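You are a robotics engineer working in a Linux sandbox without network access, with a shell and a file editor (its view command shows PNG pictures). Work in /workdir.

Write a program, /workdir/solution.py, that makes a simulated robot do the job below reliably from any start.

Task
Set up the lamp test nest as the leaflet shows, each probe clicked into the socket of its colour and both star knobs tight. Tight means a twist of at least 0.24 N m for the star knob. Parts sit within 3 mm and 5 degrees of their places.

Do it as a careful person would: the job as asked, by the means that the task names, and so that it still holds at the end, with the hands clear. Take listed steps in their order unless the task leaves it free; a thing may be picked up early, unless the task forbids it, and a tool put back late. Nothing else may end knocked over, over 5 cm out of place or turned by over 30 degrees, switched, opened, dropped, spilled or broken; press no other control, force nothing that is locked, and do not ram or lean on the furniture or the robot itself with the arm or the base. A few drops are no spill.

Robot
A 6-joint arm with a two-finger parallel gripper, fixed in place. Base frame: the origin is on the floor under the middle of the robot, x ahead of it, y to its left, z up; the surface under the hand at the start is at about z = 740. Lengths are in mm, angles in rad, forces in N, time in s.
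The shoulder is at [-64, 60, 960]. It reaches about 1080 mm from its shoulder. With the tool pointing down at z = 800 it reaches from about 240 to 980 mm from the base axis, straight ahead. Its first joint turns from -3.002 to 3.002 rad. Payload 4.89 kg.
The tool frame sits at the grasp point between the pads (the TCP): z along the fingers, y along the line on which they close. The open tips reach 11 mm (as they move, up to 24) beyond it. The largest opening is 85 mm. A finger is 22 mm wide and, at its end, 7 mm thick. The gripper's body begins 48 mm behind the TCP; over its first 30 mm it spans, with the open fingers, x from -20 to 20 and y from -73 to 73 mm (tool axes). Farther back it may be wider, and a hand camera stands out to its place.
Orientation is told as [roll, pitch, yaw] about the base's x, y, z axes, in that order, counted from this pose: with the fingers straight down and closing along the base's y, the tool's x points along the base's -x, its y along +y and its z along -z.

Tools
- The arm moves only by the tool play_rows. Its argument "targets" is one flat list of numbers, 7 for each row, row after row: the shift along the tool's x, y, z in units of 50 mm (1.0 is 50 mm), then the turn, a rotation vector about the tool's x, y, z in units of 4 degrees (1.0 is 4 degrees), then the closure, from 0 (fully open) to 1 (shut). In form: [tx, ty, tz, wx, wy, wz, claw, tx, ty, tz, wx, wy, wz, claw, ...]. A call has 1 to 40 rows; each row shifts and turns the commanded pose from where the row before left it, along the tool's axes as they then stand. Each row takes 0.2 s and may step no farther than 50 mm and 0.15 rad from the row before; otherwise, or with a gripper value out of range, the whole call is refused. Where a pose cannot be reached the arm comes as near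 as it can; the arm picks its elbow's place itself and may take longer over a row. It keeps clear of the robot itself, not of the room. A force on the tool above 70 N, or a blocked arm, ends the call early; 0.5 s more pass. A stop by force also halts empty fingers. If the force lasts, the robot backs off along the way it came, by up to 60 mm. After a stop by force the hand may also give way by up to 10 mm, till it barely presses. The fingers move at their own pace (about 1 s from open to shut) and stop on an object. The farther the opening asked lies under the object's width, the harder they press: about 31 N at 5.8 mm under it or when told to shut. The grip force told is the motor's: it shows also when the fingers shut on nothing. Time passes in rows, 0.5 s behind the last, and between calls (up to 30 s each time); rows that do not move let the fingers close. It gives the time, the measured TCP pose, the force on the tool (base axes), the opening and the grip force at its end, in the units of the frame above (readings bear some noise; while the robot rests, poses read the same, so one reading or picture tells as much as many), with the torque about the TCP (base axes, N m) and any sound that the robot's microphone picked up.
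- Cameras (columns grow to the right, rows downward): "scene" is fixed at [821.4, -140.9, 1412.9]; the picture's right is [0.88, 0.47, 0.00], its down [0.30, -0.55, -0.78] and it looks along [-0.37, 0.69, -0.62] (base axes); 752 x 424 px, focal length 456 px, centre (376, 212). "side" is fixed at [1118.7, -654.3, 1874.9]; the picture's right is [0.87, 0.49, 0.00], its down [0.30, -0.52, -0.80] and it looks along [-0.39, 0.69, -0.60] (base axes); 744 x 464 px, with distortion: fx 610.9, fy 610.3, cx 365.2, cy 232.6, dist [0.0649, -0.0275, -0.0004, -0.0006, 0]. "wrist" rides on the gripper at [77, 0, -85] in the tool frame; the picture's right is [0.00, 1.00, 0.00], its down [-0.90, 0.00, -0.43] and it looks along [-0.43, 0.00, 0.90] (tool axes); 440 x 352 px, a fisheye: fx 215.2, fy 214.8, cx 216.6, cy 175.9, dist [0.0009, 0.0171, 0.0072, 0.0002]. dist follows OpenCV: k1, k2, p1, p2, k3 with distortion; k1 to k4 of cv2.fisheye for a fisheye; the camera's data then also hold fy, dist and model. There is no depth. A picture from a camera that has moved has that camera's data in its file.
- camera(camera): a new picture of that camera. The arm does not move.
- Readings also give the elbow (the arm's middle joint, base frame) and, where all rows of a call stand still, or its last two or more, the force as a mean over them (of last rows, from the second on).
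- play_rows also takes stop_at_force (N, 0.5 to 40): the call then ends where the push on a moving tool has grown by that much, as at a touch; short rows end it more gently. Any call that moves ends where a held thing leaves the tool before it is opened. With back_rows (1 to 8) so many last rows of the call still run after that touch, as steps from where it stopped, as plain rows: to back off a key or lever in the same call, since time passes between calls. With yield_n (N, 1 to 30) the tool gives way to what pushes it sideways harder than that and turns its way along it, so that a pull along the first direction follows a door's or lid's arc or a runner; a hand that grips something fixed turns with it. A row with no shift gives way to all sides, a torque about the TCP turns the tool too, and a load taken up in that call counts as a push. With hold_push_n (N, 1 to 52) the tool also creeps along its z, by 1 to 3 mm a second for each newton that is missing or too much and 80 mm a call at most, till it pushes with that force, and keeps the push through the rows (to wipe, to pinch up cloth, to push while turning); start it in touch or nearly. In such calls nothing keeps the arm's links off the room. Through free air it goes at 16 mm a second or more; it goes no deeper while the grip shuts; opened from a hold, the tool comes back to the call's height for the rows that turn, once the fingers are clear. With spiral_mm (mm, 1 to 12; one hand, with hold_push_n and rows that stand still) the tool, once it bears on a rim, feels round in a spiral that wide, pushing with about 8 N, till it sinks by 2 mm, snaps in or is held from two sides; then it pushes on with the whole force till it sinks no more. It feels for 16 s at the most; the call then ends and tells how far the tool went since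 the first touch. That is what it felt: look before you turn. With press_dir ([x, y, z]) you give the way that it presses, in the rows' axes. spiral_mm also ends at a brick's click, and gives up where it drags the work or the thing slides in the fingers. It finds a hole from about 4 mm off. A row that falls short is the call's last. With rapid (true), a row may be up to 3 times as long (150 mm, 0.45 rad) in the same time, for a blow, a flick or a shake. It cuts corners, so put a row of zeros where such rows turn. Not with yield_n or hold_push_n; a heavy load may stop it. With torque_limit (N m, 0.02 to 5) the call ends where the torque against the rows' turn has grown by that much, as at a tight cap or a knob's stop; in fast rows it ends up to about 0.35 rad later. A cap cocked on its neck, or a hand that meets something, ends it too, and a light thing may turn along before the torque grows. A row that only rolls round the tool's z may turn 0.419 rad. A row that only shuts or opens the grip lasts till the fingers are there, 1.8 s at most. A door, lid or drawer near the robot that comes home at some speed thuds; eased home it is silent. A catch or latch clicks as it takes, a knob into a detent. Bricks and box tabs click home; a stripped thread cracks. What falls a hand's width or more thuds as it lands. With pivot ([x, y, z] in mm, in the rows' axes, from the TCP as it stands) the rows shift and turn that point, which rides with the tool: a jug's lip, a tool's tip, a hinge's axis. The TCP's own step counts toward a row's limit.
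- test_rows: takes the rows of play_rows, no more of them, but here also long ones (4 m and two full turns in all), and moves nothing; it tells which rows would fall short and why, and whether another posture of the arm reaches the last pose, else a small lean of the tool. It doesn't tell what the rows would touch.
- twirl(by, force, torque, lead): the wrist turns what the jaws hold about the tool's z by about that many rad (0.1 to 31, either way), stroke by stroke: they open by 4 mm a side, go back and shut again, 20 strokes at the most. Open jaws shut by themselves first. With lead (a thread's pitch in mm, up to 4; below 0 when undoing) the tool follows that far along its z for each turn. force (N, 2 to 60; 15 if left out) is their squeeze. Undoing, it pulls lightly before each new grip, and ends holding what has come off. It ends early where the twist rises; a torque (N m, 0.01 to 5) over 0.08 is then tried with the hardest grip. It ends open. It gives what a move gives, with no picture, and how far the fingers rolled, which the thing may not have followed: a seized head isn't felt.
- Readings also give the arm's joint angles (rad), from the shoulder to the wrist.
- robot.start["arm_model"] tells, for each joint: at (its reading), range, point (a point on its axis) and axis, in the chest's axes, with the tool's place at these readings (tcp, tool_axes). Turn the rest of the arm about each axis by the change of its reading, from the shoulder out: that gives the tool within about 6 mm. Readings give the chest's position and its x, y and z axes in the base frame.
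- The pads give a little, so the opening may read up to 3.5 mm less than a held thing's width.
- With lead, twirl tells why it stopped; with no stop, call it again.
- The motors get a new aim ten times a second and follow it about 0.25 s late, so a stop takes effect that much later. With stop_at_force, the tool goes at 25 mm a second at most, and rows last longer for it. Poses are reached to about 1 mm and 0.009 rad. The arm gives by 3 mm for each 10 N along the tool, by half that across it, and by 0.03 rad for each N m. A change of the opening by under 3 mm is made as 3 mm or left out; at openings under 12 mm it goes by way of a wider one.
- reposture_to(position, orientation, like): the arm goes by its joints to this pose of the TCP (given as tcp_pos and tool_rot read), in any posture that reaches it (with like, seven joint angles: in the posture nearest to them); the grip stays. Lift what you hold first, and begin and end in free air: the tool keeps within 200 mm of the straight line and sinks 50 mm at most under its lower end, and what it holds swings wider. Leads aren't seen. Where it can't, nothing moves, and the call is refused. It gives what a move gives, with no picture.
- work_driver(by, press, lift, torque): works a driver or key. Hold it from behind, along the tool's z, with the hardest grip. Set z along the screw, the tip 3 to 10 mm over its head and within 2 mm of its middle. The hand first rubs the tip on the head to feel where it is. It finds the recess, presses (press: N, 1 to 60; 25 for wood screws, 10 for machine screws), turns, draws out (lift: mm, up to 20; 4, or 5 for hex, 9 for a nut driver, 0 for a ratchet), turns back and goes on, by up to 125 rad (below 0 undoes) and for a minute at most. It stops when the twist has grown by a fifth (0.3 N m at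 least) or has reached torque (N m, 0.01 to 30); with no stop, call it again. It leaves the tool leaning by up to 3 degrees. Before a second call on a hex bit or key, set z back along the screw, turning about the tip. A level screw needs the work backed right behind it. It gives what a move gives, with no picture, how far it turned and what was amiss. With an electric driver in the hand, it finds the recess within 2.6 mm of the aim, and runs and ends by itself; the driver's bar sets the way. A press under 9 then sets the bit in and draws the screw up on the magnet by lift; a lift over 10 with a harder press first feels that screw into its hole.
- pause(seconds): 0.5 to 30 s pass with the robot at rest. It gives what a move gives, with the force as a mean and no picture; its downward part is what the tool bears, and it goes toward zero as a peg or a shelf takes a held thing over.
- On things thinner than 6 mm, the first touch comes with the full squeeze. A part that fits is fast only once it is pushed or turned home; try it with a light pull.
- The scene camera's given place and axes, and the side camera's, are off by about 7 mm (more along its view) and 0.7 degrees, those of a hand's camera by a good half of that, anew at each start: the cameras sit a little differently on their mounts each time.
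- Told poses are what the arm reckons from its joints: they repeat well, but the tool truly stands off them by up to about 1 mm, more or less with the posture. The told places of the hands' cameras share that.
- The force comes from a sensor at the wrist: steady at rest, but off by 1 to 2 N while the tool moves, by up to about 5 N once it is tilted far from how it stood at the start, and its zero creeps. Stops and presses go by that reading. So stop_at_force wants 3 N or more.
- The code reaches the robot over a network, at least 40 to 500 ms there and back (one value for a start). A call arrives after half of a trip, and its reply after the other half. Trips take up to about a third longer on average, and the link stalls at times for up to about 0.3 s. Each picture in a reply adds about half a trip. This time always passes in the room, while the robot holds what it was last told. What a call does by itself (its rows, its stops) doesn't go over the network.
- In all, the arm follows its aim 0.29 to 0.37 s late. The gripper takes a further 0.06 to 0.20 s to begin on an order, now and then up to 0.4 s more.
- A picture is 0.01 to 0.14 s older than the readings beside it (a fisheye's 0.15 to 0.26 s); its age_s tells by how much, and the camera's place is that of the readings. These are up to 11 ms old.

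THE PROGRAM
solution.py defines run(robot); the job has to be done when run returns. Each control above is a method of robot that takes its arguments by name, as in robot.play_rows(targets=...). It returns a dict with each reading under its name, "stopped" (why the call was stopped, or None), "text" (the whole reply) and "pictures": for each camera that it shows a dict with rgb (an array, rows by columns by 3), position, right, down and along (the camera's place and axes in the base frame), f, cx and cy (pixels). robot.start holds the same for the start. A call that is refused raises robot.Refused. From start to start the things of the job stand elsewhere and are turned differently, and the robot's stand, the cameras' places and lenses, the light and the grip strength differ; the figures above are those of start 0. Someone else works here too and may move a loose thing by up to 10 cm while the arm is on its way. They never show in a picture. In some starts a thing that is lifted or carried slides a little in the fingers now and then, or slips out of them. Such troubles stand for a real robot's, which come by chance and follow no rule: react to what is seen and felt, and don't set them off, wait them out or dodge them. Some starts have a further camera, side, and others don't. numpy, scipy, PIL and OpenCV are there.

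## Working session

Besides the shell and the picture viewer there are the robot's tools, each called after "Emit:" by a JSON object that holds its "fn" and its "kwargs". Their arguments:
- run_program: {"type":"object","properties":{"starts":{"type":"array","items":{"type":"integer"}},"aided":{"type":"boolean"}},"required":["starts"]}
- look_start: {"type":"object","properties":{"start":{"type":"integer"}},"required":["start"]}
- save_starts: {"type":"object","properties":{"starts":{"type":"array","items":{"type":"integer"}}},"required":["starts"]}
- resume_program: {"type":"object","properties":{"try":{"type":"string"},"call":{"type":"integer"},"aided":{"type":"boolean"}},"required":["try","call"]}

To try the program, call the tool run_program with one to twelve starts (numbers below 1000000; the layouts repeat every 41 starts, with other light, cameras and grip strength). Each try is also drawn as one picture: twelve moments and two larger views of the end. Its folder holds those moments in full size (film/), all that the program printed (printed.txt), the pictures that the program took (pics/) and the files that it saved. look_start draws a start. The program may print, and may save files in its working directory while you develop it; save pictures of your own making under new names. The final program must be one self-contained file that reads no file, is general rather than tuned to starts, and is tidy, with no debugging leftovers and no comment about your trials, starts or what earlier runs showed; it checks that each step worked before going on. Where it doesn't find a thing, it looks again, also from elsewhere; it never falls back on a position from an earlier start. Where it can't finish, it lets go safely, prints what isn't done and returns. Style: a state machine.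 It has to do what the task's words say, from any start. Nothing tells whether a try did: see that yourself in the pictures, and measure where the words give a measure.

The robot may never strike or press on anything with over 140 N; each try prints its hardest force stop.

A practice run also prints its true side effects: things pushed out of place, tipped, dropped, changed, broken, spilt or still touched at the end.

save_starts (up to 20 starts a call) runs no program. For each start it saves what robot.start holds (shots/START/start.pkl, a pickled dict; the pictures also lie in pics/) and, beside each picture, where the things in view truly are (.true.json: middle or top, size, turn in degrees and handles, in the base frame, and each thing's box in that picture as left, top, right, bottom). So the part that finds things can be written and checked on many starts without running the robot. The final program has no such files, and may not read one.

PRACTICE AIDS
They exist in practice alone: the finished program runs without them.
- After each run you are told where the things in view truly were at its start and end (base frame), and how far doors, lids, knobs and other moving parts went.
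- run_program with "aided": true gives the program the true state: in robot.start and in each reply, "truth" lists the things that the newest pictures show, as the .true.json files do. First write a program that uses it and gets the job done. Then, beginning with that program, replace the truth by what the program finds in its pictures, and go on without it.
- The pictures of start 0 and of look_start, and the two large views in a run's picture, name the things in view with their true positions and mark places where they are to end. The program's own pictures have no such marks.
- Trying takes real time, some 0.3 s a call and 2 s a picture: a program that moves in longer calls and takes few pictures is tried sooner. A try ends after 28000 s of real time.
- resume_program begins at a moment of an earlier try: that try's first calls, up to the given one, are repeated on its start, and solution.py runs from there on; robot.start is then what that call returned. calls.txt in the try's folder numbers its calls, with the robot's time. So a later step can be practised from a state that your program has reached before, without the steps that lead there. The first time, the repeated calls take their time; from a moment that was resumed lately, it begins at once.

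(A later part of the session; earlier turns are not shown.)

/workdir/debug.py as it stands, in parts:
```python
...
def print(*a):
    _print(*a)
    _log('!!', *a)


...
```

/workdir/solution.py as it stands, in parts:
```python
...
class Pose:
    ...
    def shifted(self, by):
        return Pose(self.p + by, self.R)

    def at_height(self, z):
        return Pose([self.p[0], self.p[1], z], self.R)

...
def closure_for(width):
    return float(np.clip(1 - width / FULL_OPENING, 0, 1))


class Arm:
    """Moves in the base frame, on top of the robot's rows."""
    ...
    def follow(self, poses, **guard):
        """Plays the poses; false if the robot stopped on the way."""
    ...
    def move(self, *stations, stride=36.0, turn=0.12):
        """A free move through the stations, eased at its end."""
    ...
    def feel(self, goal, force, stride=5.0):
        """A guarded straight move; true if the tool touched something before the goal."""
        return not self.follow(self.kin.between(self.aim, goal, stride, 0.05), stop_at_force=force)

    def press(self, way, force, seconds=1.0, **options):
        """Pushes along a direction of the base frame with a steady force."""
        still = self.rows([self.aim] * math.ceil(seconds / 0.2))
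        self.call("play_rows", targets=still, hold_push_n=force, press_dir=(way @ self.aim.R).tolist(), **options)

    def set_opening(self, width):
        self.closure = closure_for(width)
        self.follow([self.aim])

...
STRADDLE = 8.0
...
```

Emit:
{"fn": "run_program", "kwargs": {"starts": [2024,2025,2026,2027,2028,2029,2030,2031,2032,2033,2034,2035]}}

```text
start 2024: the program ran to its end; ended at 1031 s after 304 calls; force stops 1, the hardest at 70 N; side effects: none; picture: runs/031_start2024/film.png
truly, at the start (base frame, mm): rest post middle [240.0, 851.0, 759.0], turned 98.0 degrees; nest jaw middle [441.0, 333.0, 765.0], turned 4.0 degrees; rest post middle [339.0, 783.0, 759.0], turned -45.0 degrees; nest jaw middle [513.0, 253.0, 765.0], turned -116.0 degrees; blue test probe middle [384.0, 774.0, 747.0], turned -28.0 degrees; yellow test probe middle [212.0, 780.0, 747.0], turned 138.0 degrees; green test probe middle [560.0, 582.0, 747.0], turned 178.0 degrees; star knob middle [714.0, 274.0, 751.0], turned 12.0 degrees; star knob middle [776.0, 236.0, 751.0], turned 72.0 degrees; probe rack middle [336.0, 682.0, 752.0], turned -45.0 degrees; post rack middle [272.0, 746.0, 752.0], turned -45.0 degrees
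truly, at the end (base frame, mm): rest post middle [515.0, 441.0, 776.0], turned 128.0 degrees; nest jaw middle [410.0, 580.0, 781.0], turned -45.0 degrees; rest post middle [442.0, 515.0, 776.0], turned 0.0 degrees; nest jaw middle [580.0, 411.0, 781.0], turned 135.0 degrees; blue test probe middle [491.0, 539.0, 778.0], turned -158.0 degrees; yellow test probe middle [515.0, 515.0, 778.0], turned -164.0 degrees; green test probe middle [539.0, 491.0, 778.0], turned -129.0 degrees; star knob middle [396.0, 594.0, 779.0], turned 51.0 degrees; star knob middle [594.0, 396.0, 779.0], turned 95.0 degrees; probe rack middle [336.0, 682.0, 752.0], turned -45.0 degrees; leaflet middle [645.0, 785.0, 873.0], turned -42.0 degrees; post rack middle [272.0, 746.0, 752.0], turned -45.0 degrees
The nest is set up.

start 2025: the program ran to its end; ended at 999 s after 310 calls; force stops 0; side effects: none; picture: runs/031_start2025/film.png
truly, at the start (base frame, mm): rest post middle [416.0, 822.0, 759.0], turned 0.0 degrees; nest jaw middle [832.0, 481.0, 765.0], turned 26.0 degrees; rest post middle [605.0, 631.0, 759.0], turned 5.0 degrees; nest jaw middle [668.0, 225.0, 765.0], turned -113.0 degrees; blue test probe middle [364.0, 665.0, 747.0], turned -25.0 degrees; yellow test probe middle [382.0, 619.0, 747.0], turned 62.0 degrees; green test probe middle [345.0, 799.0, 747.0], turned 170.0 degrees; star knob middle [878.0, 396.0, 751.0], turned 5.0 degrees; star knob middle [820.0, 284.0, 751.0], turned -155.0 degrees
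truly, at the end (base frame, mm): rest post middle [656.0, 441.0, 776.0], turned 31.0 degrees; nest jaw middle [552.0, 580.0, 781.0], turned -45.0 degrees; rest post middle [583.0, 515.0, 776.0], turned -9.0 degrees; nest jaw middle [722.0, 410.0, 781.0], turned 135.0 degrees; blue test probe middle [632.0, 539.0, 778.0], turned -134.0 degrees; yellow test probe middle [656.0, 515.0, 778.0], turned -150.0 degrees; green test probe middle [680.0, 491.0, 778.0], turned -131.0 degrees; star knob middle [537.0, 594.0, 779.0], turned 74.0 degrees; star knob middle [735.0, 396.0, 779.0], turned -149.0 degrees; probe rack middle [477.0, 682.0, 752.0], turned -45.0 degrees; leaflet middle [889.0, 670.0, 873.0], turned -50.0 degrees; post rack middle [414.0, 746.0, 752.0], turned -45.0 degrees
The nest is set up.

start 2026: the program ran to its end; ended at 1036 s after 359 calls; force stops 0; side effects: none; picture: runs/031_start2026/film.png
truly, at the start (base frame, mm): rest post middle [264.0, 561.0, 759.0], turned 13.0 degrees; nest jaw middle [689.0, 450.0, 765.0], turned 92.0 degrees; rest post middle [308.0, 657.0, 759.0], turned -120.0 degrees; nest jaw middle [559.0, 165.0, 765.0], turned 143.0 degrees; blue test probe middle [411.0, 705.0, 747.0], turned -116.0 degrees; yellow test probe middle [348.0, 806.0, 747.0], turned 170.0 degrees; green test probe middle [267.0, 621.0, 747.0], turned 9.0 degrees; star knob middle [407.0, 435.0, 751.0], turned -123.0 degrees; star knob middle [813.0, 280.0, 751.0], turned -70.0 degrees; probe rack middle [301.0, 718.0, 752.0], turned -45.0 degrees; post rack middle [237.0, 781.0, 752.0], turned -45.0 degrees
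truly, at the end (base frame, mm): rest post middle [406.0, 550.0, 776.0], turned 57.0 degrees; nest jaw middle [375.0, 615.0, 781.0], turned -45.0 degrees; rest post middle [480.0, 477.0, 776.0], turned -135.0 degrees; nest jaw middle [545.0, 446.0, 781.0], turned 135.0 degrees; blue test probe middle [455.0, 574.0, 778.0], turned -137.0 degrees; yellow test probe middle [480.0, 550.0, 778.0], turned -146.0 degrees; green test probe middle [503.0, 526.0, 778.0], turned 39.0 degrees; star knob middle [361.0, 629.0, 779.0], turned 180.0 degrees; star knob middle [559.0, 431.0, 779.0], turned -36.0 degrees; probe rack middle [301.0, 718.0, 752.0], turned -45.0 degrees; leaflet middle [671.0, 721.0, 873.0], turned -46.0 degrees; post rack middle [237.0, 781.0, 752.0], turned -45.0 degrees
Setback in bring: the arm was stopped on its way: stopped in row 8: the held thing left the tool; the commanded pose is now the measured one
Setback in bring: the arm was stopped on its way: stopped in row 14: the held thing left the tool; the commanded pose is now the measured one
Setback in bring: the arm was stopped on its way: stopped in row 12: the held thing left the tool; the commanded pose is now the measured one
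The nest is set up.

start 2027: the program ran to its end; ended at 1222 s after 403 calls; force stops 0; side effects: none; picture: runs/031_start2027/film.png
truly, at the start (base frame, mm): rest post middle [561.0, 746.0, 759.0], turned -17.0 degrees; nest jaw middle [613.0, 688.0, 765.0], turned 123.0 degrees; rest post middle [245.0, 913.0, 759.0], turned -114.0 degrees; nest jaw middle [698.0, 268.0, 765.0], turned 7.0 degrees; blue test probe middle [507.0, 489.0, 747.0], turned 25.0 degrees; yellow test probe middle [369.0, 627.0, 747.0], turned 57.0 degrees; green test probe middle [474.0, 512.0, 747.0], turned -172.0 degrees; star knob middle [751.0, 589.0, 751.0], turned 179.0 degrees; star knob middle [668.0, 440.0, 751.0], turned -98.0 degrees; probe rack middle [371.0, 788.0, 752.0], turned -45.0 degrees; post rack middle [308.0, 852.0, 752.0], turned -45.0 degrees
truly, at the end (base frame, mm): rest post middle [477.0, 621.0, 776.0], turned -47.0 degrees; nest jaw middle [445.0, 686.0, 781.0], turned -45.0 degrees; rest post middle [550.0, 547.0, 776.0], turned 81.0 degrees; nest jaw middle [616.0, 516.0, 781.0], turned 135.0 degrees; blue test probe middle [526.0, 645.0, 778.0], turned -4.0 degrees; yellow test probe middle [550.0, 621.0, 778.0], turned -19.0 degrees; green test probe middle [574.0, 596.0, 778.0], turned -139.0 degrees; star knob middle [431.0, 700.0, 779.0], turned -2.0 degrees; star knob middle [629.0, 502.0, 779.0], turned -76.0 degrees; probe rack middle [371.0, 788.0, 752.0], turned -45.0 degrees; leaflet middle [743.0, 826.0, 873.0], turned -50.0 degrees; post rack middle [308.0, 852.0, 752.0], turned -45.0 degrees
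Setback in bring: the arm was stopped on its way: stopped in row 33: the held thing left the tool; the commanded pose is now the measured one
The nest jaw is not where it was.
Setback in lay_aside: the arm was stopped on its way: stopped in row 5: the held thing left the tool; the commanded pose is now the measured one
Setback in bring: the arm was stopped on its way: stopped in row 7: the held thing left the tool; the commanded pose is now the measured one
The nest is set up.

start 2028: the program ran to its end; ended at 1066 s after 337 calls; force stops 0; side effects: none; picture: runs/031_start2028/film.png
truly, at the start (base frame, mm): rest post middle [483.0, 715.0, 759.0], turned 8.0 degrees; nest jaw middle [668.0, 302.0, 765.0], turned -122.0 degrees; rest post middle [274.0, 621.0, 759.0], turned -17.0 degrees; nest jaw middle [770.0, 358.0, 765.0], turned -98.0 degrees; blue test probe middle [400.0, 471.0, 747.0], turned 127.0 degrees; yellow test probe middle [447.0, 744.0, 747.0], turned 90.0 degrees; green test probe middle [300.0, 542.0, 757.0], turned 88.0 degrees; star knob middle [574.0, 130.0, 751.0], turned -133.0 degrees; star knob middle [404.0, 324.0, 751.0], turned 40.0 degrees; probe rack middle [309.0, 576.0, 752.0], turned -40.0 degrees; post rack middle [307.0, 711.0, 752.0], turned -45.0 degrees
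truly, at the end (base frame, mm): rest post middle [477.0, 480.0, 776.0], turned 41.0 degrees; nest jaw middle [445.0, 545.0, 781.0], turned -45.0 degrees; rest post middle [550.0, 406.0, 776.0], turned 13.0 degrees; nest jaw middle [615.0, 375.0, 781.0], turned 134.0 degrees; blue test probe middle [526.0, 504.0, 778.0], turned -117.0 degrees; yellow test probe middle [550.0, 479.0, 778.0], turned -160.0 degrees; green test probe middle [574.0, 456.0, 778.0], turned -127.0 degrees; star knob middle [629.0, 361.0, 779.0], turned -127.0 degrees; star knob middle [431.0, 559.0, 779.0], turned 77.0 degrees; probe rack middle [309.0, 576.0, 752.0], turned -40.0 degrees; leaflet middle [713.0, 705.0, 873.0], turned -46.0 degrees; post rack middle [307.0, 711.0, 752.0], turned -45.0 degrees
Setback in pick: the blue probe is no longer where it was
The blue probe is not where it was.
Setback in bring: the arm was stopped on its way: stopped in row 4: the held thing left the tool; the commanded pose is now the measured one
The nest is set up.

start 2029: the program ran to its end; ended at 1071 s after 304 calls; force stops 0; side effects: none; picture: runs/031_start2029/film.png
truly, at the start (base frame, mm): rest post middle [346.0, 855.0, 759.0], turned 55.0 degrees; nest jaw middle [848.0, 424.0, 765.0], turned -18.0 degrees; rest post middle [491.0, 749.0, 759.0], turned 36.0 degrees; nest jaw middle [709.0, 327.0, 765.0], turned 45.0 degrees; blue test probe middle [268.0, 679.0, 747.0], turned 158.0 degrees; yellow test probe middle [659.0, 540.0, 747.0], turned 80.0 degrees; green test probe middle [300.0, 803.0, 747.0], turned -64.0 degrees; star knob middle [902.0, 308.0, 751.0], turned -68.0 degrees; star knob middle [742.0, 508.0, 751.0], turned 40.0 degrees
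truly, at the end (base frame, mm): rest post middle [586.0, 441.0, 776.0], turned -95.0 degrees; nest jaw middle [651.0, 410.0, 781.0], turned 135.0 degrees; rest post middle [512.0, 515.0, 776.0], turned 67.0 degrees; nest jaw middle [481.0, 580.0, 781.0], turned -45.0 degrees; blue test probe middle [561.0, 539.0, 778.0], turned -148.0 degrees; yellow test probe middle [585.0, 515.0, 778.0], turned -163.0 degrees; green test probe middle [610.0, 491.0, 778.0], turned -108.0 degrees; star knob middle [665.0, 396.0, 779.0], turned -64.0 degrees; star knob middle [467.0, 594.0, 779.0], turned 76.0 degrees; probe rack middle [407.0, 682.0, 752.0], turned -45.0 degrees; leaflet middle [715.0, 759.0, 873.0], turned -50.0 degrees; post rack middle [343.0, 746.0, 752.0], turned -45.0 degrees
The nest is set up.

start 2030: the program ran to its end; ended at 1131 s after 369 calls; force stops 1, the hardest at 70 N; side effects: none; picture: runs/031_start2030/film.png
truly, at the start (base frame, mm): rest post middle [130.0, 641.0, 759.0], turned -30.0 degrees; nest jaw middle [701.0, 191.0, 765.0], turned -29.0 degrees; rest post middle [470.0, 614.0, 759.0], turned -78.0 degrees; nest jaw middle [713.0, 389.0, 765.0], turned -175.0 degrees; blue test probe middle [280.0, 822.0, 747.0], turned 151.0 degrees; yellow test probe middle [348.0, 609.0, 747.0], turned -157.0 degrees; green test probe middle [392.0, 421.0, 747.0], turned -65.0 degrees; star knob middle [824.0, 202.0, 751.0], turned 49.0 degrees; star knob middle [476.0, 271.0, 751.0], turned 44.0 degrees
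truly, at the end (base frame, mm): rest post middle [479.0, 406.0, 776.0], turned -6.0 degrees; nest jaw middle [544.0, 374.0, 781.0], turned 135.0 degrees; rest post middle [406.0, 480.0, 776.0], turned -34.0 degrees; nest jaw middle [375.0, 545.0, 781.0], turned -45.0 degrees; blue test probe middle [456.0, 504.0, 778.0], turned -132.0 degrees; yellow test probe middle [480.0, 480.0, 778.0], turned 132.0 degrees; green test probe middle [504.0, 455.0, 778.0], turned -138.0 degrees; star knob middle [559.0, 361.0, 779.0], turned 70.0 degrees; star knob middle [361.0, 559.0, 779.0], turned 81.0 degrees; probe rack middle [301.0, 647.0, 752.0], turned -45.0 degrees; leaflet middle [684.0, 667.0, 873.0], turned -42.0 degrees; post rack middle [237.0, 711.0, 752.0], turned -45.0 degrees
Setback in lay_aside: the arm was stopped on its way: stopped in row 15: the held thing left the tool; the commanded pose is now the measured one
Setback in pick: the fingers closed to 0.0 mm, not on the yellow probe
The yellow probe is not where it was.
Setback in bring: the arm was stopped on its way: stopped in row 24: the held thing left the tool; the commanded pose is now the measured one
Setback in bring: the rest post has left the fingers
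Setback in bring: the arm was stopped on its way: stopped in row 20: the held thing left the tool; the commanded pose is now the measured one
The nest is set up.

start 2031: the program ran to its end; ended at 998 s after 322 calls; force stops 0; side effects: none; picture: runs/031_start2031/film.png
truly, at the start (base frame, mm): rest post middle [333.0, 600.0, 759.0], turned 58.0 degrees; nest jaw middle [793.0, 318.0, 765.0], turned -174.0 degrees; rest post middle [531.0, 672.0, 759.0], turned -44.0 degrees; nest jaw middle [872.0, 232.0, 765.0], turned 52.0 degrees; blue test probe middle [380.0, 816.0, 747.0], turned 51.0 degrees; yellow test probe middle [592.0, 367.0, 747.0], turned -123.0 degrees; green test probe middle [600.0, 566.0, 747.0], turned -24.0 degrees; star knob middle [678.0, 192.0, 751.0], turned -36.0 degrees; star knob middle [726.0, 137.0, 751.0], turned -170.0 degrees
truly, at the end (base frame, mm): rest post middle [621.0, 406.0, 776.0], turned 89.0 degrees; nest jaw middle [516.0, 545.0, 781.0], turned -45.0 degrees; rest post middle [547.0, 480.0, 776.0], turned -14.0 degrees; nest jaw middle [686.0, 375.0, 781.0], turned 135.0 degrees; blue test probe middle [597.0, 504.0, 778.0], turned 109.0 degrees; yellow test probe middle [621.0, 480.0, 778.0], turned 175.0 degrees; green test probe middle [645.0, 455.0, 778.0], turned -130.0 degrees; star knob middle [502.0, 559.0, 779.0], turned -3.0 degrees; star knob middle [700.0, 361.0, 779.0], turned -162.0 degrees; probe rack middle [442.0, 647.0, 752.0], turned -45.0 degrees; leaflet middle [819.0, 554.0, 873.0], turned -42.0 degrees; post rack middle [378.0, 711.0, 752.0], turned -45.0 degrees
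Setback in pick: the fingers met something on their way down
The nest is set up.

start 2032: the program ran to its end; ended at 934 s after 304 calls; force stops 1, the hardest at 70 N; side effects: none; picture: runs/031_start2032/film.png
truly, at the start (base frame, mm): rest post middle [319.0, 801.0, 759.0], turned -73.0 degrees; nest jaw middle [750.0, 487.0, 765.0], turned -105.0 degrees; rest post middle [236.0, 631.0, 759.0], turned -127.0 degrees; nest jaw middle [754.0, 234.0, 765.0], turned 116.0 degrees; blue test probe middle [550.0, 706.0, 747.0], turned 46.0 degrees; yellow test probe middle [521.0, 410.0, 747.0], turned 12.0 degrees; green test probe middle [295.0, 832.0, 747.0], turned -138.0 degrees; star knob middle [507.0, 330.0, 751.0], turned 101.0 degrees; star knob middle [934.0, 172.0, 751.0], turned 7.0 degrees; post rack middle [269.0, 689.0, 752.0], turned -46.0 degrees; probe rack middle [406.0, 683.0, 752.0], turned -45.0 degrees
truly, at the end (base frame, mm): rest post middle [585.0, 442.0, 776.0], turned -42.0 degrees; nest jaw middle [480.0, 580.0, 781.0], turned -45.0 degrees; rest post middle [512.0, 515.0, 776.0], turned -97.0 degrees; nest jaw middle [650.0, 411.0, 781.0], turned 135.0 degrees; blue test probe middle [561.0, 539.0, 778.0], turned -157.0 degrees; yellow test probe middle [585.0, 515.0, 778.0], turned -150.0 degrees; green test probe middle [609.0, 491.0, 778.0], turned -108.0 degrees; star knob middle [466.0, 594.0, 779.0], turned 138.0 degrees; star knob middle [665.0, 396.0, 779.0], turned 26.0 degrees; probe rack middle [406.0, 683.0, 752.0], turned -45.0 degrees; leaflet middle [805.0, 693.0, 873.0], turned -49.0 degrees; post rack middle [269.0, 689.0, 752.0], turned -46.0 degrees
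The nest is set up.

start 2033: the program ran to its end; ended at 996 s after 300 calls; force stops 0; side effects: none; picture: runs/031_start2033/film.png
truly, at the start (base frame, mm): rest post middle [496.0, 620.0, 759.0], turned -9.0 degrees; nest jaw middle [753.0, 35.0, 765.0], turned 87.0 degrees; rest post middle [593.0, 453.0, 750.0], turned -29.0 degrees; nest jaw middle [812.0, 215.0, 765.0], turned -28.0 degrees; blue test probe middle [416.0, 691.0, 747.0], turned 75.0 degrees; yellow test probe middle [327.0, 654.0, 747.0], turned -50.0 degrees; green test probe middle [456.0, 506.0, 747.0], turned 164.0 degrees; star knob middle [712.0, 233.0, 751.0], turned 107.0 degrees; star knob middle [643.0, 91.0, 751.0], turned 47.0 degrees; post rack middle [343.0, 605.0, 752.0], turned -45.0 degrees; probe rack middle [407.0, 541.0, 752.0], turned -45.0 degrees
truly, at the end (base frame, mm): rest post middle [585.0, 300.0, 776.0], turned 5.0 degrees; nest jaw middle [651.0, 269.0, 781.0], turned 135.0 degrees; rest post middle [512.0, 373.0, 776.0], turned -49.0 degrees; nest jaw middle [481.0, 439.0, 781.0], turned -45.0 degrees; blue test probe middle [561.0, 397.0, 778.0], turned -150.0 degrees; yellow test probe middle [585.0, 373.0, 778.0], turned -166.0 degrees; green test probe middle [610.0, 349.0, 778.0], turned -110.0 degrees; star knob middle [467.0, 453.0, 779.0], turned -7.0 degrees; star knob middle [665.0, 255.0, 779.0], turned 52.0 degrees; probe rack middle [407.0, 541.0, 752.0], turned -45.0 degrees; leaflet middle [771.0, 572.0, 873.0], turned -45.0 degrees; post rack middle [343.0, 605.0, 752.0], turned -45.0 degrees
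The nest is set up.

start 2034: the program ran to its end; ended at 958 s after 300 calls; force stops 0; side effects: none; picture: runs/031_start2034/film.png
truly, at the start (base frame, mm): rest post middle [588.0, 609.0, 759.0], turned -147.0 degrees; nest jaw middle [780.0, 418.0, 765.0], turned 138.0 degrees; rest post middle [544.0, 593.0, 759.0], turned 21.0 degrees; nest jaw middle [851.0, 186.0, 765.0], turned -13.0 degrees; blue test probe middle [363.0, 508.0, 747.0], turned 24.0 degrees; yellow test probe middle [406.0, 747.0, 747.0], turned 4.0 degrees; green test probe middle [403.0, 424.0, 747.0], turned 131.0 degrees; star knob middle [497.0, 381.0, 751.0], turned 151.0 degrees; star knob middle [573.0, 215.0, 751.0], turned 133.0 degrees
truly, at the end (base frame, mm): rest post middle [585.0, 371.0, 776.0], turned -118.0 degrees; nest jaw middle [481.0, 510.0, 781.0], turned -45.0 degrees; rest post middle [512.0, 444.0, 776.0], turned 51.0 degrees; nest jaw middle [651.0, 339.0, 781.0], turned 135.0 degrees; blue test probe middle [561.0, 468.0, 778.0], turned -151.0 degrees; yellow test probe middle [585.0, 444.0, 778.0], turned -137.0 degrees; green test probe middle [610.0, 420.0, 778.0], turned -115.0 degrees; star knob middle [467.0, 523.0, 779.0], turned 143.0 degrees; star knob middle [665.0, 325.0, 779.0], turned 140.0 degrees; probe rack middle [407.0, 612.0, 752.0], turned -45.0 degrees; leaflet middle [723.0, 709.0, 873.0], turned -43.0 degrees; post rack middle [343.0, 675.0, 752.0], turned -45.0 degrees
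The yellow probe has not found its seat.
The nest is set up.

start 2035: the program ran to its end; ended at 1097 s after 353 calls; force stops 0; side effects: none; picture: runs/031_start2035/film.png
truly, at the start (base frame, mm): rest post middle [359.0, 799.0, 759.0], turned 2.0 degrees; nest jaw middle [736.0, 396.0, 765.0], turned 39.0 degrees; rest post middle [183.0, 655.0, 759.0], turned 99.0 degrees; nest jaw middle [523.0, 297.0, 765.0], turned -79.0 degrees; blue test probe middle [340.0, 680.0, 747.0], turned -176.0 degrees; yellow test probe middle [602.0, 526.0, 747.0], turned 66.0 degrees; green test probe middle [393.0, 779.0, 747.0], turned 14.0 degrees; star knob middle [659.0, 273.0, 751.0], turned 157.0 degrees; star knob middle [774.0, 97.0, 751.0], turned -92.0 degrees; probe rack middle [371.0, 647.0, 752.0], turned -45.0 degrees
truly, at the end (base frame, mm): rest post middle [477.0, 479.0, 776.0], turned 32.0 degrees; nest jaw middle [615.0, 375.0, 781.0], turned 137.0 degrees; rest post middle [550.0, 406.0, 776.0], turned 129.0 degrees; nest jaw middle [445.0, 545.0, 781.0], turned -45.0 degrees; blue test probe middle [526.0, 503.0, 778.0], turned -157.0 degrees; yellow test probe middle [550.0, 479.0, 780.0], turned -159.0 degrees; green test probe middle [574.0, 455.0, 778.0], turned 87.0 degrees; star knob middle [431.0, 559.0, 779.0], turned -166.0 degrees; star knob middle [629.0, 361.0, 779.0], turned 172.0 degrees; probe rack middle [371.0, 647.0, 752.0], turned -45.0 degrees; leaflet middle [691.0, 705.0, 873.0], turned -41.0 degrees; post rack middle [256.0, 679.0, 752.0], turned -44.0 degrees
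Setback in lay_aside: the arm was stopped on its way: stopped in row 11: the held thing left the tool; the commanded pose is now the measured one
Setback in bring: the arm was stopped on its way: stopped in row 13: the held thing left the tool; the commanded pose is now the measured one
The nest is set up.
```

```bash
cd /workdir && ls runs/030_start2023/pics | grep png | sed -n 14,40p | tr '\n' ' '; sed -n 36,100p runs/030_start2023/calls.txt | tr '\n' ';'
```

```text
032_wrist.png 034_wrist.png 037_wrist.png 039_wrist.png 043_wrist.png 050_wrist.png 053_wrist.png 056_wrist.png 058_wrist.png 060_wrist.png 064_wrist.png 067_wrist.png 069_wrist.png 083_wrist.png 085_wrist.png 089_wrist.png 095_wrist.png 098_wrist.png 101_wrist.png 103_wrist.png 105_wrist.png 108_wrist.png 111_wrist.png 132_wrist.png 134_wrist.png 138_wrist.png 144_wrist.png 36 106.7 s play_rows;37 114.0 s play_rows;38 114.2 s camera;39 115.6 s play_rows;40 118.1 s play_rows;41 118.2 s camera;42 135.9 s play_rows;43 136.1 s camera;44 139.1 s play_rows;45 139.3 s camera;46 141.1 s play_rows;47 141.3 s camera;48 142.9 s play_rows;49 144.9 s play_rows;50 145.0 s camera;51 153.4 s play_rows;52 153.6 s camera;53 156.6 s play_rows;54 156.7 s camera;55 158.8 s play_rows;56 160.4 s play_rows;57 162.1 s play_rows;58 167.1 s play_rows;59 170.2 s play_rows;60 172.0 s play_rows;61 173.5 s play_rows;62 175.3 s play_rows;63 177.2 s play_rows;64 181.8 s play_rows;65 182.0 s camera;66 184.0 s play_rows;67 184.2 s camera;68 186.8 s play_rows;69 192.3 s play_rows;70 192.4 s camera;71 193.8 s play_rows;72 197.0 s play_rows;73 198.7 s play_rows;74 204.2 s play_rows;75 204.3 s camera;76 205.7 s play_rows;77 207.8 s play_rows;78 208.0 s camera;79 220.5 s play_rows;80 220.7 s camera;81 223.7 s play_rows;82 223.8 s camera;83 225.8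 s play_rows;84 226.1 s camera;85 227.5 s play_rows;86 229.8 s play_rows;87 229.9 s camera;88 239.9 s play_rows;89 240.1 s camera;90 242.1 s play_rows;91 243.6 s play_rows;92 245.0 s play_rows;93 246.8 s play_rows;94 248.5 s play_rows;95 250.0 s play_rows;96 253.9 s play_rows;97 256.7 s play_rows;98 258.6 s play_rows;99 260.4 s play_rows;100 262.3 s play_rows;
```

```bash
cd /workdir && sed -n 26,135p runs/031_start2035/calls.txt | awk '{printf "%s %s %s; ", $1,$2,substr($4,1,4)}'; echo; ls runs/031_start2035/pics | grep png | tr '\n' ' '; grep -n "DEBUG" src/*.py | cut -c1-170; cat src/debug.py 2>/dev/null || cat debug.py
```

```text
26 54.8 came; 27 84.7 play; 28 84.8 came; 29 86.8 play; 30 86.9 came; 31 90.5 play; 32 99.4 play; 33 102.2 play; 34 102.4 came; 35 103.8 play; 36 107.0 play; 37 108.5 play; 38 116.0 play; 39 116.2 came; 40 117.6 play; 41 120.1 play; 42 120.2 came; 43 138.1 play; 44 138.2 came; 45 140.2 play; 46 141.7 play; 47 143.6 play; 48 145.4 play; 49 147.1 play; 50 148.5 play; 51 152.0 play; 52 154.9 play; 53 156.7 play; 54 158.6 play; 55 160.0 play; 56 161.3 play; 57 163.1 play; 58 164.6 play; 59 167.9 play; 60 168.1 came; 61 170.0 play; 62 170.2 came; 63 174.2 play; 64 178.7 play; 65 178.8 came; 66 180.2 play; 67 183.5 play; 68 184.9 play; 69 190.6 play; 70 190.8 came; 71 192.2 play; 72 194.7 play; 73 194.8 came; 74 203.2 play; 75 203.3 came; 76 205.3 play; 77 206.8 play; 78 208.1 play; 79 209.9 play; 80 211.6 play; 81 213.0 play; 82 216.5 play; 83 219.2 play; 84 221.1 play; 85 223.0 play; 86 224.8 play; 87 226.7 play; 88 228.1 play; 89 229.8 play; 90 231.7 play; 91 233.1 play; 92 236.4 play; 93 236.6 came; 94 240.4 play; 95 240.6 came; 96 244.3 play; 97 244.5 came; 98 247.6 play; 99 247.8 came; 100 250.8 play; 101 250.9 came; 102 254.3 play; 103 254.4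 came; 104 263.9 play; 105 264.1 came; 106 266.0 play; 107 266.2 came; 108 268.9 play; 109 272.1 play; 110 272.3 came; 111 273.6 play; 112 276.9 play; 113 278.4 play; 114 281.4 play; 115 283.0 play; 116 284.6 play; 117 285.9 play; 118 288.0 play; 119 288.1 came; 120 290.3 play; 121 290.5 came; 122 294.8 play; 123 294.9 came; 124 296.9 play; 125 297.1 came; 126 300.4 play; 127 307.7 play; 128 307.9 came; 129 309.3 play; 130 312.5 play; 131 314.0 play; 132 320.1 play; 133 320.2 came; 134 321.6 play; 135 324.1 play; 
000_scene.png 000_side.png 000_wrist.png 005_wrist.png 007_wrist.png 010_wrist.png 013_wrist.png 015_wrist.png 018_wrist.png 021_wrist.png 023_wrist.png 026_wrist.png 029_wrist.png 032_wrist.png 034_wrist.png 037_wrist.png 039_wrist.png 045_wrist.png 052_wrist.png 055_wrist.png 058_wrist.png 077_wrist.png 079_wrist.png 083_wrist.png 089_wrist.png 093_wrist.png 095_wrist.png 116_wrist.png 119_wrist.png 121_wrist.png 123_wrist.png 125_wrist.png 128_wrist.png 130_wrist.png 132_wrist.png 136_wrist.png 146_wrist.png 148_wrist.png 150_wrist.png 152_wrist.png 156_wrist.png 162_wrist.png 165_wrist.png 167_wrist.png 186_wrist.png 188_wrist.png 190_wrist.png 192_wrist.png 194_wrist.png 198_wrist.png 203_wrist.png 206_wrist.png 214_wrist.png 216_wrist.png 219_wrist.png 225_wrist.png 228_wrist.png 236_wrist.png 238_wrist.png 240_wrist.png 242_wrist.png 244_wrist.png 248_wrist.png 253_wrist.png 256_wrist.png 264_wrist.png 266_wrist.png 269_wrist.png 275_wrist.png 278_wrist.png 280_wrist.png 288_wrist.png 290_wrist.png 292_wrist.png 294_wrist.png 296_wrist.png 299_wrist.png 305_wrist.png 308_wrist.png 319_wrist.png 321_wrist.png 324_wrist.png 333_wrist.png 335_wrist.png 338_wrist.png 340_wrist.png 343_wrist.png 354_wrist.png 356_wrist.png 360_wrist.png 371_wrist.png 373_wrist.png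 376_wrist.png 382_wrist.png 385_wrist.png 395_wrist.png 397_wrist.png 399_wrist.png src/20_arm.py:97:        DEBUG("reply", reply)
src/45_bench.py:129:        DEBUG("rated", self.kind.name, [(round(r, 2), round(float(t.pose.R[2, 2]), 2)) for r, t in rated])
src/45_bench.py:197:        DEBUG("fit", "check", seen, home, views, others)
src/45_bench.py:291:        DEBUG("found", kind.name, [round(share, 2) for share, _ in sure]) if sure else None
src/60_job.py:41:            DEBUG("state", state.__name__, self)
src/60_job.py:45:                DEBUG("trouble", trouble)
src/60_job.py:60:        DEBUG("picture", reply, self)
src/60_job.py:103:        DEBUG("fit", "hand", held, arm.pose @ self.hold, views, bench.things())
src/60_job.py:152:        DEBUG("plate", agreement(plate, views, [])[0], len(views), colours)
src/60_job.py:265:        DEBUG("fit", "pick", seen, grasp.part, views, others)
src/60_job.py:336:        DEBUG("pressed", round(self.short_of_home(), 1))
src/60_job.py:349:        DEBUG("touch", round(arm.pose.p[2] - goal.p[2], 1))
src/60_job.py:355:        DEBUG("touch", round(short, 1))
src/60_job.py:366:        DEBUG("twirled", round(self.short_of_home(), 1))


# ---- development log
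import pickle, time, sys
_D = dict(n=0, t=time.process_time(), w=time.time())
np.set_printoptions(suppress=True, precision=1, linewidth=200)
_print = print


def print(*a):
    _print(*a)
    _log('!!', *a)


def _log(*a):
    with open('log.txt', 'a') as f:
        _print(*a, file=f)


def _bench(b):
    return dict(level=b.level, things=[(t.kind.name, t.pose.p, t.pose.R, t in b.seated.values()) for t in b.things()])


def DEBUG(what, *a):
    if what == 'reply':
        r = a[0]
        if r['stopped'] or 'heard' in r or 'mean force' in r and abs(r['mean force'][2]) > 8:
            _log('     r', r['time'], r['tcp_pos'], 'F', r['force'], 'M', r['moment'], 'o', r['opening'], r['grasp_force'], (r['stopped'] or '')[:70], {k: r[k] for k in ('heard', 'the tool went since the first touch', 'fingers rolled') if k in r})
        _D['reply'] = r
    elif what == 'state':
        j = a[1]
        extra = ''
        if a[0] == 'pick':
            g, p = j.grasp, j.put
            extra = 'at %s tilt %.0f | grasp c%.1f lean %.0f o%.0f w%.0f | put c%.1f lean %.0f o%.0f %s' % (j.part.pose.p, 180 - lean_of(j.part.pose.R), g.cost, lean_of(g.pose.R), g.opening, g.grip.width, p.cost, lean_of(p.pose.R), p.opening, j.onward.__name__)
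        _log('%s %s t=%.0f cpu=%.0f wall=%.0f' % (a[0].upper(), j.part.kind.name if j.part else '', _D['reply']['time'], time.process_time() - _D['t'], time.time() - _D['w']), extra)
    elif what == 'picture':
        j = a[1]
        _D['n'] += 1
        _D['truth'] = a[0].get('truth')
        pickle.dump(dict(pic=a[0]['pictures']['wrist'], truth=_D['truth'], reply={k: v for k, v in _D['reply'].items() if k not in ('pictures', 'arm_model')}, mount=(j.mount.p, j.mount.R), bench=_bench(j.bench), hold=j.hold and (j.part.kind.name, j.hold.p, j.hold.R)), open('v%03d.pkl' % _D['n'], 'wb'))
    elif what == 'fit':
        name, th, before, views, others = a
        _log('   fit %s %s #%d d=%s rot=%s agree %.2f vis %.2f' % (name, th.kind.name, _D['n'], th.pose.p - before.p, np.degrees(rotvec_of(th.pose.R @ before.R.T)), *agreement(th, views, others)))
        c = [t for t in _D['truth'] or [] if t['name'].replace(' test', '') == th.kind.name]
        if c and name in ('hand', 'pick'):
            t = min(c, key=lambda t: np.linalg.norm(t['centre'] - th.pose.p))
            A = level_axes(views[0].tool.R)
            _log('   truth', name, th.kind.name, 'true-expected', (t['centre'] - before.p) @ A, 'true-fit', (t['centre'] - th.pose.p) @ A, 'tilt', t['tilt'], 'fit %.1f exp %.1f' % (180 - lean_of(th.pose.R), 180 - lean_of(before.R)), 'yaw', t['yaw'], 'fit %.1f' % math.degrees(bearing(th.pose.R[:, 0])))
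    elif what == 'trouble':
        if not isinstance(a[0], Setback):
            import traceback
            _log(traceback.format_exc())
    elif what == 'short':
        if abs(a[0] - _D.get('short', 99)) > .05:
            _log('   short %.1f' % a[0])
        _D['short'] = a[0]
    elif what == 'rated':
        if a[1]:
            _log('      rated #%d' % _D['n'], a[0], [(float(x), y) for x, y in sorted(a[1], reverse=True)[:4]])
    else:
        _log('  ', what, *a)
```

View /workdir/runs/031_start2035/film.png

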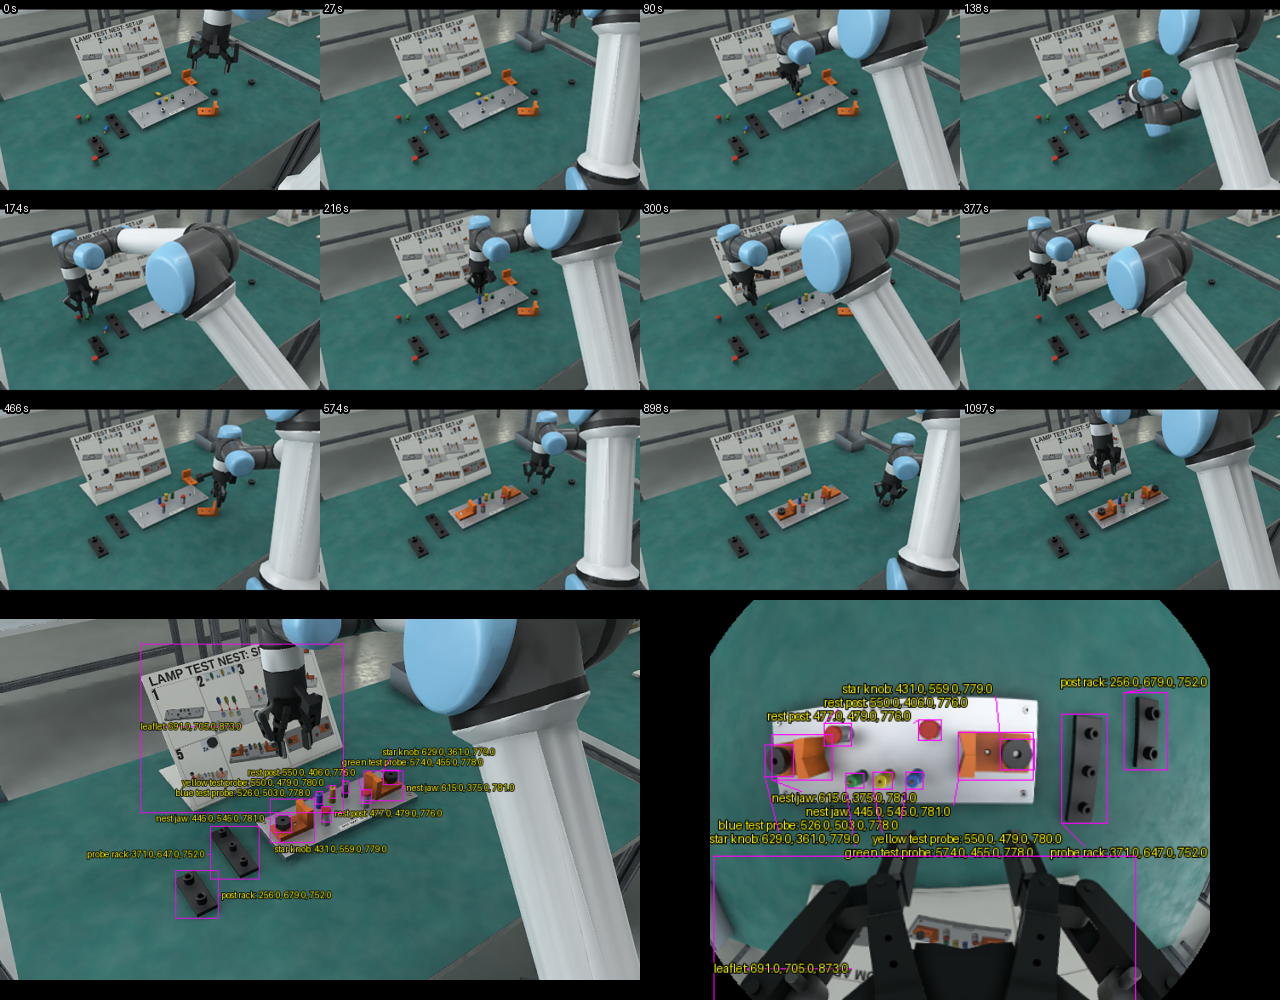

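```bash
cd /workdir && cp old/solution_final1.py solution.py && cat >> solution.py <<'E'


def run(robot):
    print(robot.start["text"])
    def show(tag):
        r = robot.camera(camera="side")
        for t in r.get("truth", []):
            if "yellow" in t["name"]:
                print(tag, t)
        r = robot.camera(camera="wrist")
        for t in r.get("truth", []):
            if "yellow" in t["name"]:
                print(tag, t)
    show("now")
E
```

```text
(no output)
```

Emit:
{"fn": "resume_program", "kwargs": {"try": "031_start2035", "call": 54, "aided": true}}

```text
start 2035: the program ran to its end; ended at 159 s after 2 calls; force stops 0; side effects: tn probe yellow is still touched; picture: runs/032_start2035/film.png
truly, at the start (base frame, mm): rest post middle [359.0, 799.0, 759.0], turned 2.0 degrees; nest jaw middle [736.0, 396.0, 765.0], turned 39.0 degrees; rest post middle [183.0, 655.0, 759.0], turned 99.0 degrees; nest jaw middle [523.0, 297.0, 765.0], turned -79.0 degrees; blue test probe middle [340.0, 680.0, 747.0], turned -176.0 degrees; yellow test probe middle [602.0, 526.0, 747.0], turned 66.0 degrees; green test probe middle [393.0, 779.0, 747.0], turned 14.0 degrees; star knob middle [659.0, 273.0, 751.0], turned 157.0 degrees; star knob middle [774.0, 97.0, 751.0], turned -92.0 degrees; probe rack middle [371.0, 647.0, 752.0], turned -45.0 degrees
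truly, at the end (base frame, mm): rest post middle [359.0, 799.0, 759.0], turned 2.0 degrees; nest jaw middle [736.0, 396.0, 765.0], turned 39.0 degrees; rest post middle [183.0, 655.0, 759.0], turned 99.0 degrees; nest jaw middle [523.0, 297.0, 765.0], turned -79.0 degrees; blue test probe middle [340.0, 680.0, 747.0], turned -176.0 degrees; yellow test probe middle [550.0, 480.0, 780.0], turned -159.0 degrees; green test probe middle [393.0, 779.0, 747.0], turned 14.0 degrees; star knob middle [659.0, 273.0, 751.0], turned 157.0 degrees; star knob middle [774.0, 97.0, 751.0], turned -92.0 degrees; probe rack middle [371.0, 647.0, 752.0], turned -45.0 degrees; leaflet middle [691.0, 705.0, 873.0], turned -41.0 degrees; post rack middle [256.0, 679.0, 752.0], turned -44.0 degrees
time: 158.6
tcp_pos: [550.3, 479.2, 818.0]
tool_rot: [-0.003, -0.005, 0.787]
force: [-0.9, 0.1, 12.5]
mean force: [-1.01, -0.61, 14.98]
moment: [0.03, -0.04, 0.02]
opening: 7.2
grasp_force: 0.4
joint angles: [0.578, 0.656, 0.0, 1.566, 2.229, 1.574, -0.209]
elbow: [273.0, 147.8, 1296.9]
joints allow a turn about the tool's z of: [3.142, -2.793]
chest position: [-0.3, -0.2, 960.0]
chest axes: [[1.0, 0.0, 0.0002], [0.0, 1.0, 0.0002], [-0.0002, -0.0002, 1.0]]
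heard: snap
now {'name': 'yellow test probe', 'centre': [550.0, 480.0, 780.0], 'size': [14.0, 14.0, 42.0], 'yaw': -159.0, 'tilt': 1, 'foot_top_z': [758.0, 801.0]}
now {'name': 'yellow test probe', 'centre': [550.0, 480.0, 780.0], 'size': [14.0, 14.0, 42.0], 'yaw': -159.0, 'tilt': 1, 'foot_top_z': [758.0, 801.0]}
```

Emit:
{"fn": "resume_program", "kwargs": {"try": "031_start2035", "call": 58, "aided": true}}

```text
start 2035: the program ran to its end; ended at 165 s after 2 calls; force stops 0; side effects: none; picture: runs/033_start2035/film.png
truly, at the start (base frame, mm): rest post middle [359.0, 799.0, 759.0], turned 2.0 degrees; nest jaw middle [736.0, 396.0, 765.0], turned 39.0 degrees; rest post middle [183.0, 655.0, 759.0], turned 99.0 degrees; nest jaw middle [523.0, 297.0, 765.0], turned -79.0 degrees; blue test probe middle [340.0, 680.0, 747.0], turned -176.0 degrees; yellow test probe middle [602.0, 526.0, 747.0], turned 66.0 degrees; green test probe middle [393.0, 779.0, 747.0], turned 14.0 degrees; star knob middle [659.0, 273.0, 751.0], turned 157.0 degrees; star knob middle [774.0, 97.0, 751.0], turned -92.0 degrees; probe rack middle [371.0, 647.0, 752.0], turned -45.0 degrees
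truly, at the end (base frame, mm): rest post middle [359.0, 799.0, 759.0], turned 2.0 degrees; nest jaw middle [736.0, 396.0, 765.0], turned 39.0 degrees; rest post middle [183.0, 655.0, 759.0], turned 99.0 degrees; nest jaw middle [523.0, 297.0, 765.0], turned -79.0 degrees; blue test probe middle [340.0, 680.0, 747.0], turned -176.0 degrees; yellow test probe middle [550.0, 479.0, 780.0], turned -159.0 degrees; green test probe middle [393.0, 779.0, 747.0], turned 14.0 degrees; star knob middle [659.0, 273.0, 751.0], turned 157.0 degrees; star knob middle [774.0, 97.0, 751.0], turned -92.0 degrees; leaflet middle [691.0, 705.0, 873.0], turned -41.0 degrees; probe rack middle [371.0, 647.0, 752.0], turned -45.0 degrees; post rack middle [256.0, 679.0, 752.0], turned -44.0 degrees
time: 164.6
tcp_pos: [549.7, 479.0, 869.0]
tool_rot: [-0.005, -0.004, 0.787]
force: [-0.3, -0.4, 0.0]
moment: [0.06, -0.04, 0.0]
opening: 16.4
grasp_force: 0.0
joint angles: [0.579, 0.588, 0.0, 1.527, 2.119, 1.574, -0.208]
elbow: [253.1, 135.1, 1313.8]
joints allow a turn about the tool's z of: [3.142, -2.793]
chest position: [-0.1, -0.0, 960.0]
chest axes: [[1.0, 0.0, 0.0], [0.0, 1.0, 0.0], [0.0, 0.0, 1.0]]
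now {'name': 'yellow test probe', 'centre': [550.0, 479.0, 780.0], 'size': [14.0, 14.0, 42.0], 'yaw': -159.0, 'tilt': 0, 'foot_top_z': [758.0, 801.0]}
now {'name': 'yellow test probe', 'centre': [550.0, 479.0, 780.0], 'size': [14.0, 14.0, 42.0], 'yaw': -159.0, 'tilt': 0, 'foot_top_z': [758.0, 801.0]}
```

```bash
cd /workdir && cp old/solution_final1.py solution.py && cat >> solution.py <<'E'


def run(robot):
    log = []
    class Spy:
        def __init__(s): s.start = dict(robot.start)
        def __getattr__(s, k):
            def f(**kw):
                r = getattr(robot, k)(**kw); log.append(r); return r
            return f
    spy = Spy()
    import pickle
    if "arm_model" not in spy.start:
        print("no arm model", list(spy.start))
    arm = Arm(spy)
    def show(tag):
        r = robot.camera(camera="side")
        t = [t for t in r.get("truth", []) if "yellow" in t["name"]]
        last = log[-1] if log else robot.start
        print(tag, last["tcp_pos"], last["force"], last.get("mean force"), last.get("heard"), last["stopped"], last["opening"], [(x["centre"], x["foot_top_z"]) for x in t])
    show("begin")
    if arm.opening < 10:
        arm.closure = closure_for(STRADDLE)
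        for f in (3, 18, 3, 22, 3, 26, 3, 35, 3):
            arm.press(-Z, f, yield_n=1) if f > 3 else arm.press(-Z, 3, 0.6)
            show(f"press {f}")
    else:
        arm.set_opening(22)
        arm.move(arm.aim.at_height(812))
        arm.feel(arm.aim.at_height(803), 4, 2)
        show("down")
        arm.set_opening(0)
        show("grip")
        for k in range(8):
            arm.follow([arm.aim.shifted(Z * 0.7)])
            arm.follow([arm.aim] * 3)
            show(f"pull {k}")
E
```

```text
(no output)
```

Emit:
{"fn": "resume_program", "kwargs": {"try": "031_start2035", "call": 54, "aided": true}}

```text
start 2035: the program ran to its end; ended at 176 s after 19 calls; force stops 0; side effects: tn probe yellow is still touched; picture: runs/034_start2035/film.png
truly, at the start (base frame, mm): rest post middle [359.0, 799.0, 759.0], turned 2.0 degrees; nest jaw middle [736.0, 396.0, 765.0], turned 39.0 degrees; rest post middle [183.0, 655.0, 759.0], turned 99.0 degrees; nest jaw middle [523.0, 297.0, 765.0], turned -79.0 degrees; blue test probe middle [340.0, 680.0, 747.0], turned -176.0 degrees; yellow test probe middle [602.0, 526.0, 747.0], turned 66.0 degrees; green test probe middle [393.0, 779.0, 747.0], turned 14.0 degrees; star knob middle [659.0, 273.0, 751.0], turned 157.0 degrees; star knob middle [774.0, 97.0, 751.0], turned -92.0 degrees; probe rack middle [371.0, 647.0, 752.0], turned -45.0 degrees
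truly, at the end (base frame, mm): rest post middle [359.0, 799.0, 759.0], turned 2.0 degrees; nest jaw middle [736.0, 396.0, 765.0], turned 39.0 degrees; rest post middle [183.0, 655.0, 759.0], turned 99.0 degrees; nest jaw middle [523.0, 297.0, 765.0], turned -79.0 degrees; blue test probe middle [340.0, 680.0, 747.0], turned -176.0 degrees; yellow test probe middle [550.0, 479.0, 778.0], turned -159.0 degrees; green test probe middle [393.0, 779.0, 747.0], turned 14.0 degrees; star knob middle [659.0, 273.0, 751.0], turned 157.0 degrees; star knob middle [774.0, 97.0, 751.0], turned -92.0 degrees; probe rack middle [371.0, 647.0, 752.0], turned -45.0 degrees; leaflet middle [691.0, 705.0, 873.0], turned -41.0 degrees; post rack middle [256.0, 679.0, 752.0], turned -44.0 degrees
begin [550.3, 479.2, 818.0] [-0.9, 0.1, 12.5] [-1.01, -0.61, 14.98] snap None 7.2 [([550.0, 480.0, 780.0], [758.0, 801.0])]
press 3 [549.8, 479.0, 818.2] [-0.6, -0.2, 3.9] [0.19, -0.02, 5.64] None None 7.2 [([550.0, 479.0, 780.0], [758.0, 801.0])]
press 18 [550.1, 479.1, 816.6] [-1.3, -0.9, 18.1] [-0.84, -0.66, 14.4] None None 7.2 [([550.0, 480.0, 778.0], [757.0, 800.0])]
press 3 [549.6, 478.9, 816.8] [-0.3, 0.1, 4.1] [0.27, 0.11, 7.24] None None 7.2 [([550.0, 479.0, 778.0], [757.0, 800.0])]
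press 22 [549.9, 478.6, 816.4] [-2.2, -0.1, 22.3] [-2.08, -1.22, 18.26] None None 7.2 [([550.0, 479.0, 778.0], [757.0, 800.0])]
press 3 [549.1, 478.4, 817.0] [1.4, 0.4, 3.8] [0.61, 0.8, 7.98] None None 7.2 [([550.0, 479.0, 778.0], [757.0, 800.0])]
press 26 [548.8, 477.8, 816.4] [-3.0, -1.4, 26.5] [-2.55, -1.71, 21.2] None None 7.2 [([550.0, 479.0, 778.0], [757.0, 800.0])]
press 3 [548.6, 477.3, 817.0] [0.8, 1.6, 4.0] [0.72, 1.54, 9.23] None None 7.2 [([550.0, 479.0, 778.0], [757.0, 800.0])]
press 35 [548.2, 477.2, 816.3] [-3.1, -1.7, 34.6] [-2.96, -2.01, 26.81] None None 7.6 [([550.0, 479.0, 778.0], [757.0, 800.0])]
press 3 [547.5, 476.6, 816.8] [1.0, 2.1, 4.7] [1.4, 1.62, 12.35] None None 7.2 [([550.0, 479.0, 778.0], [757.0, 800.0])]
```

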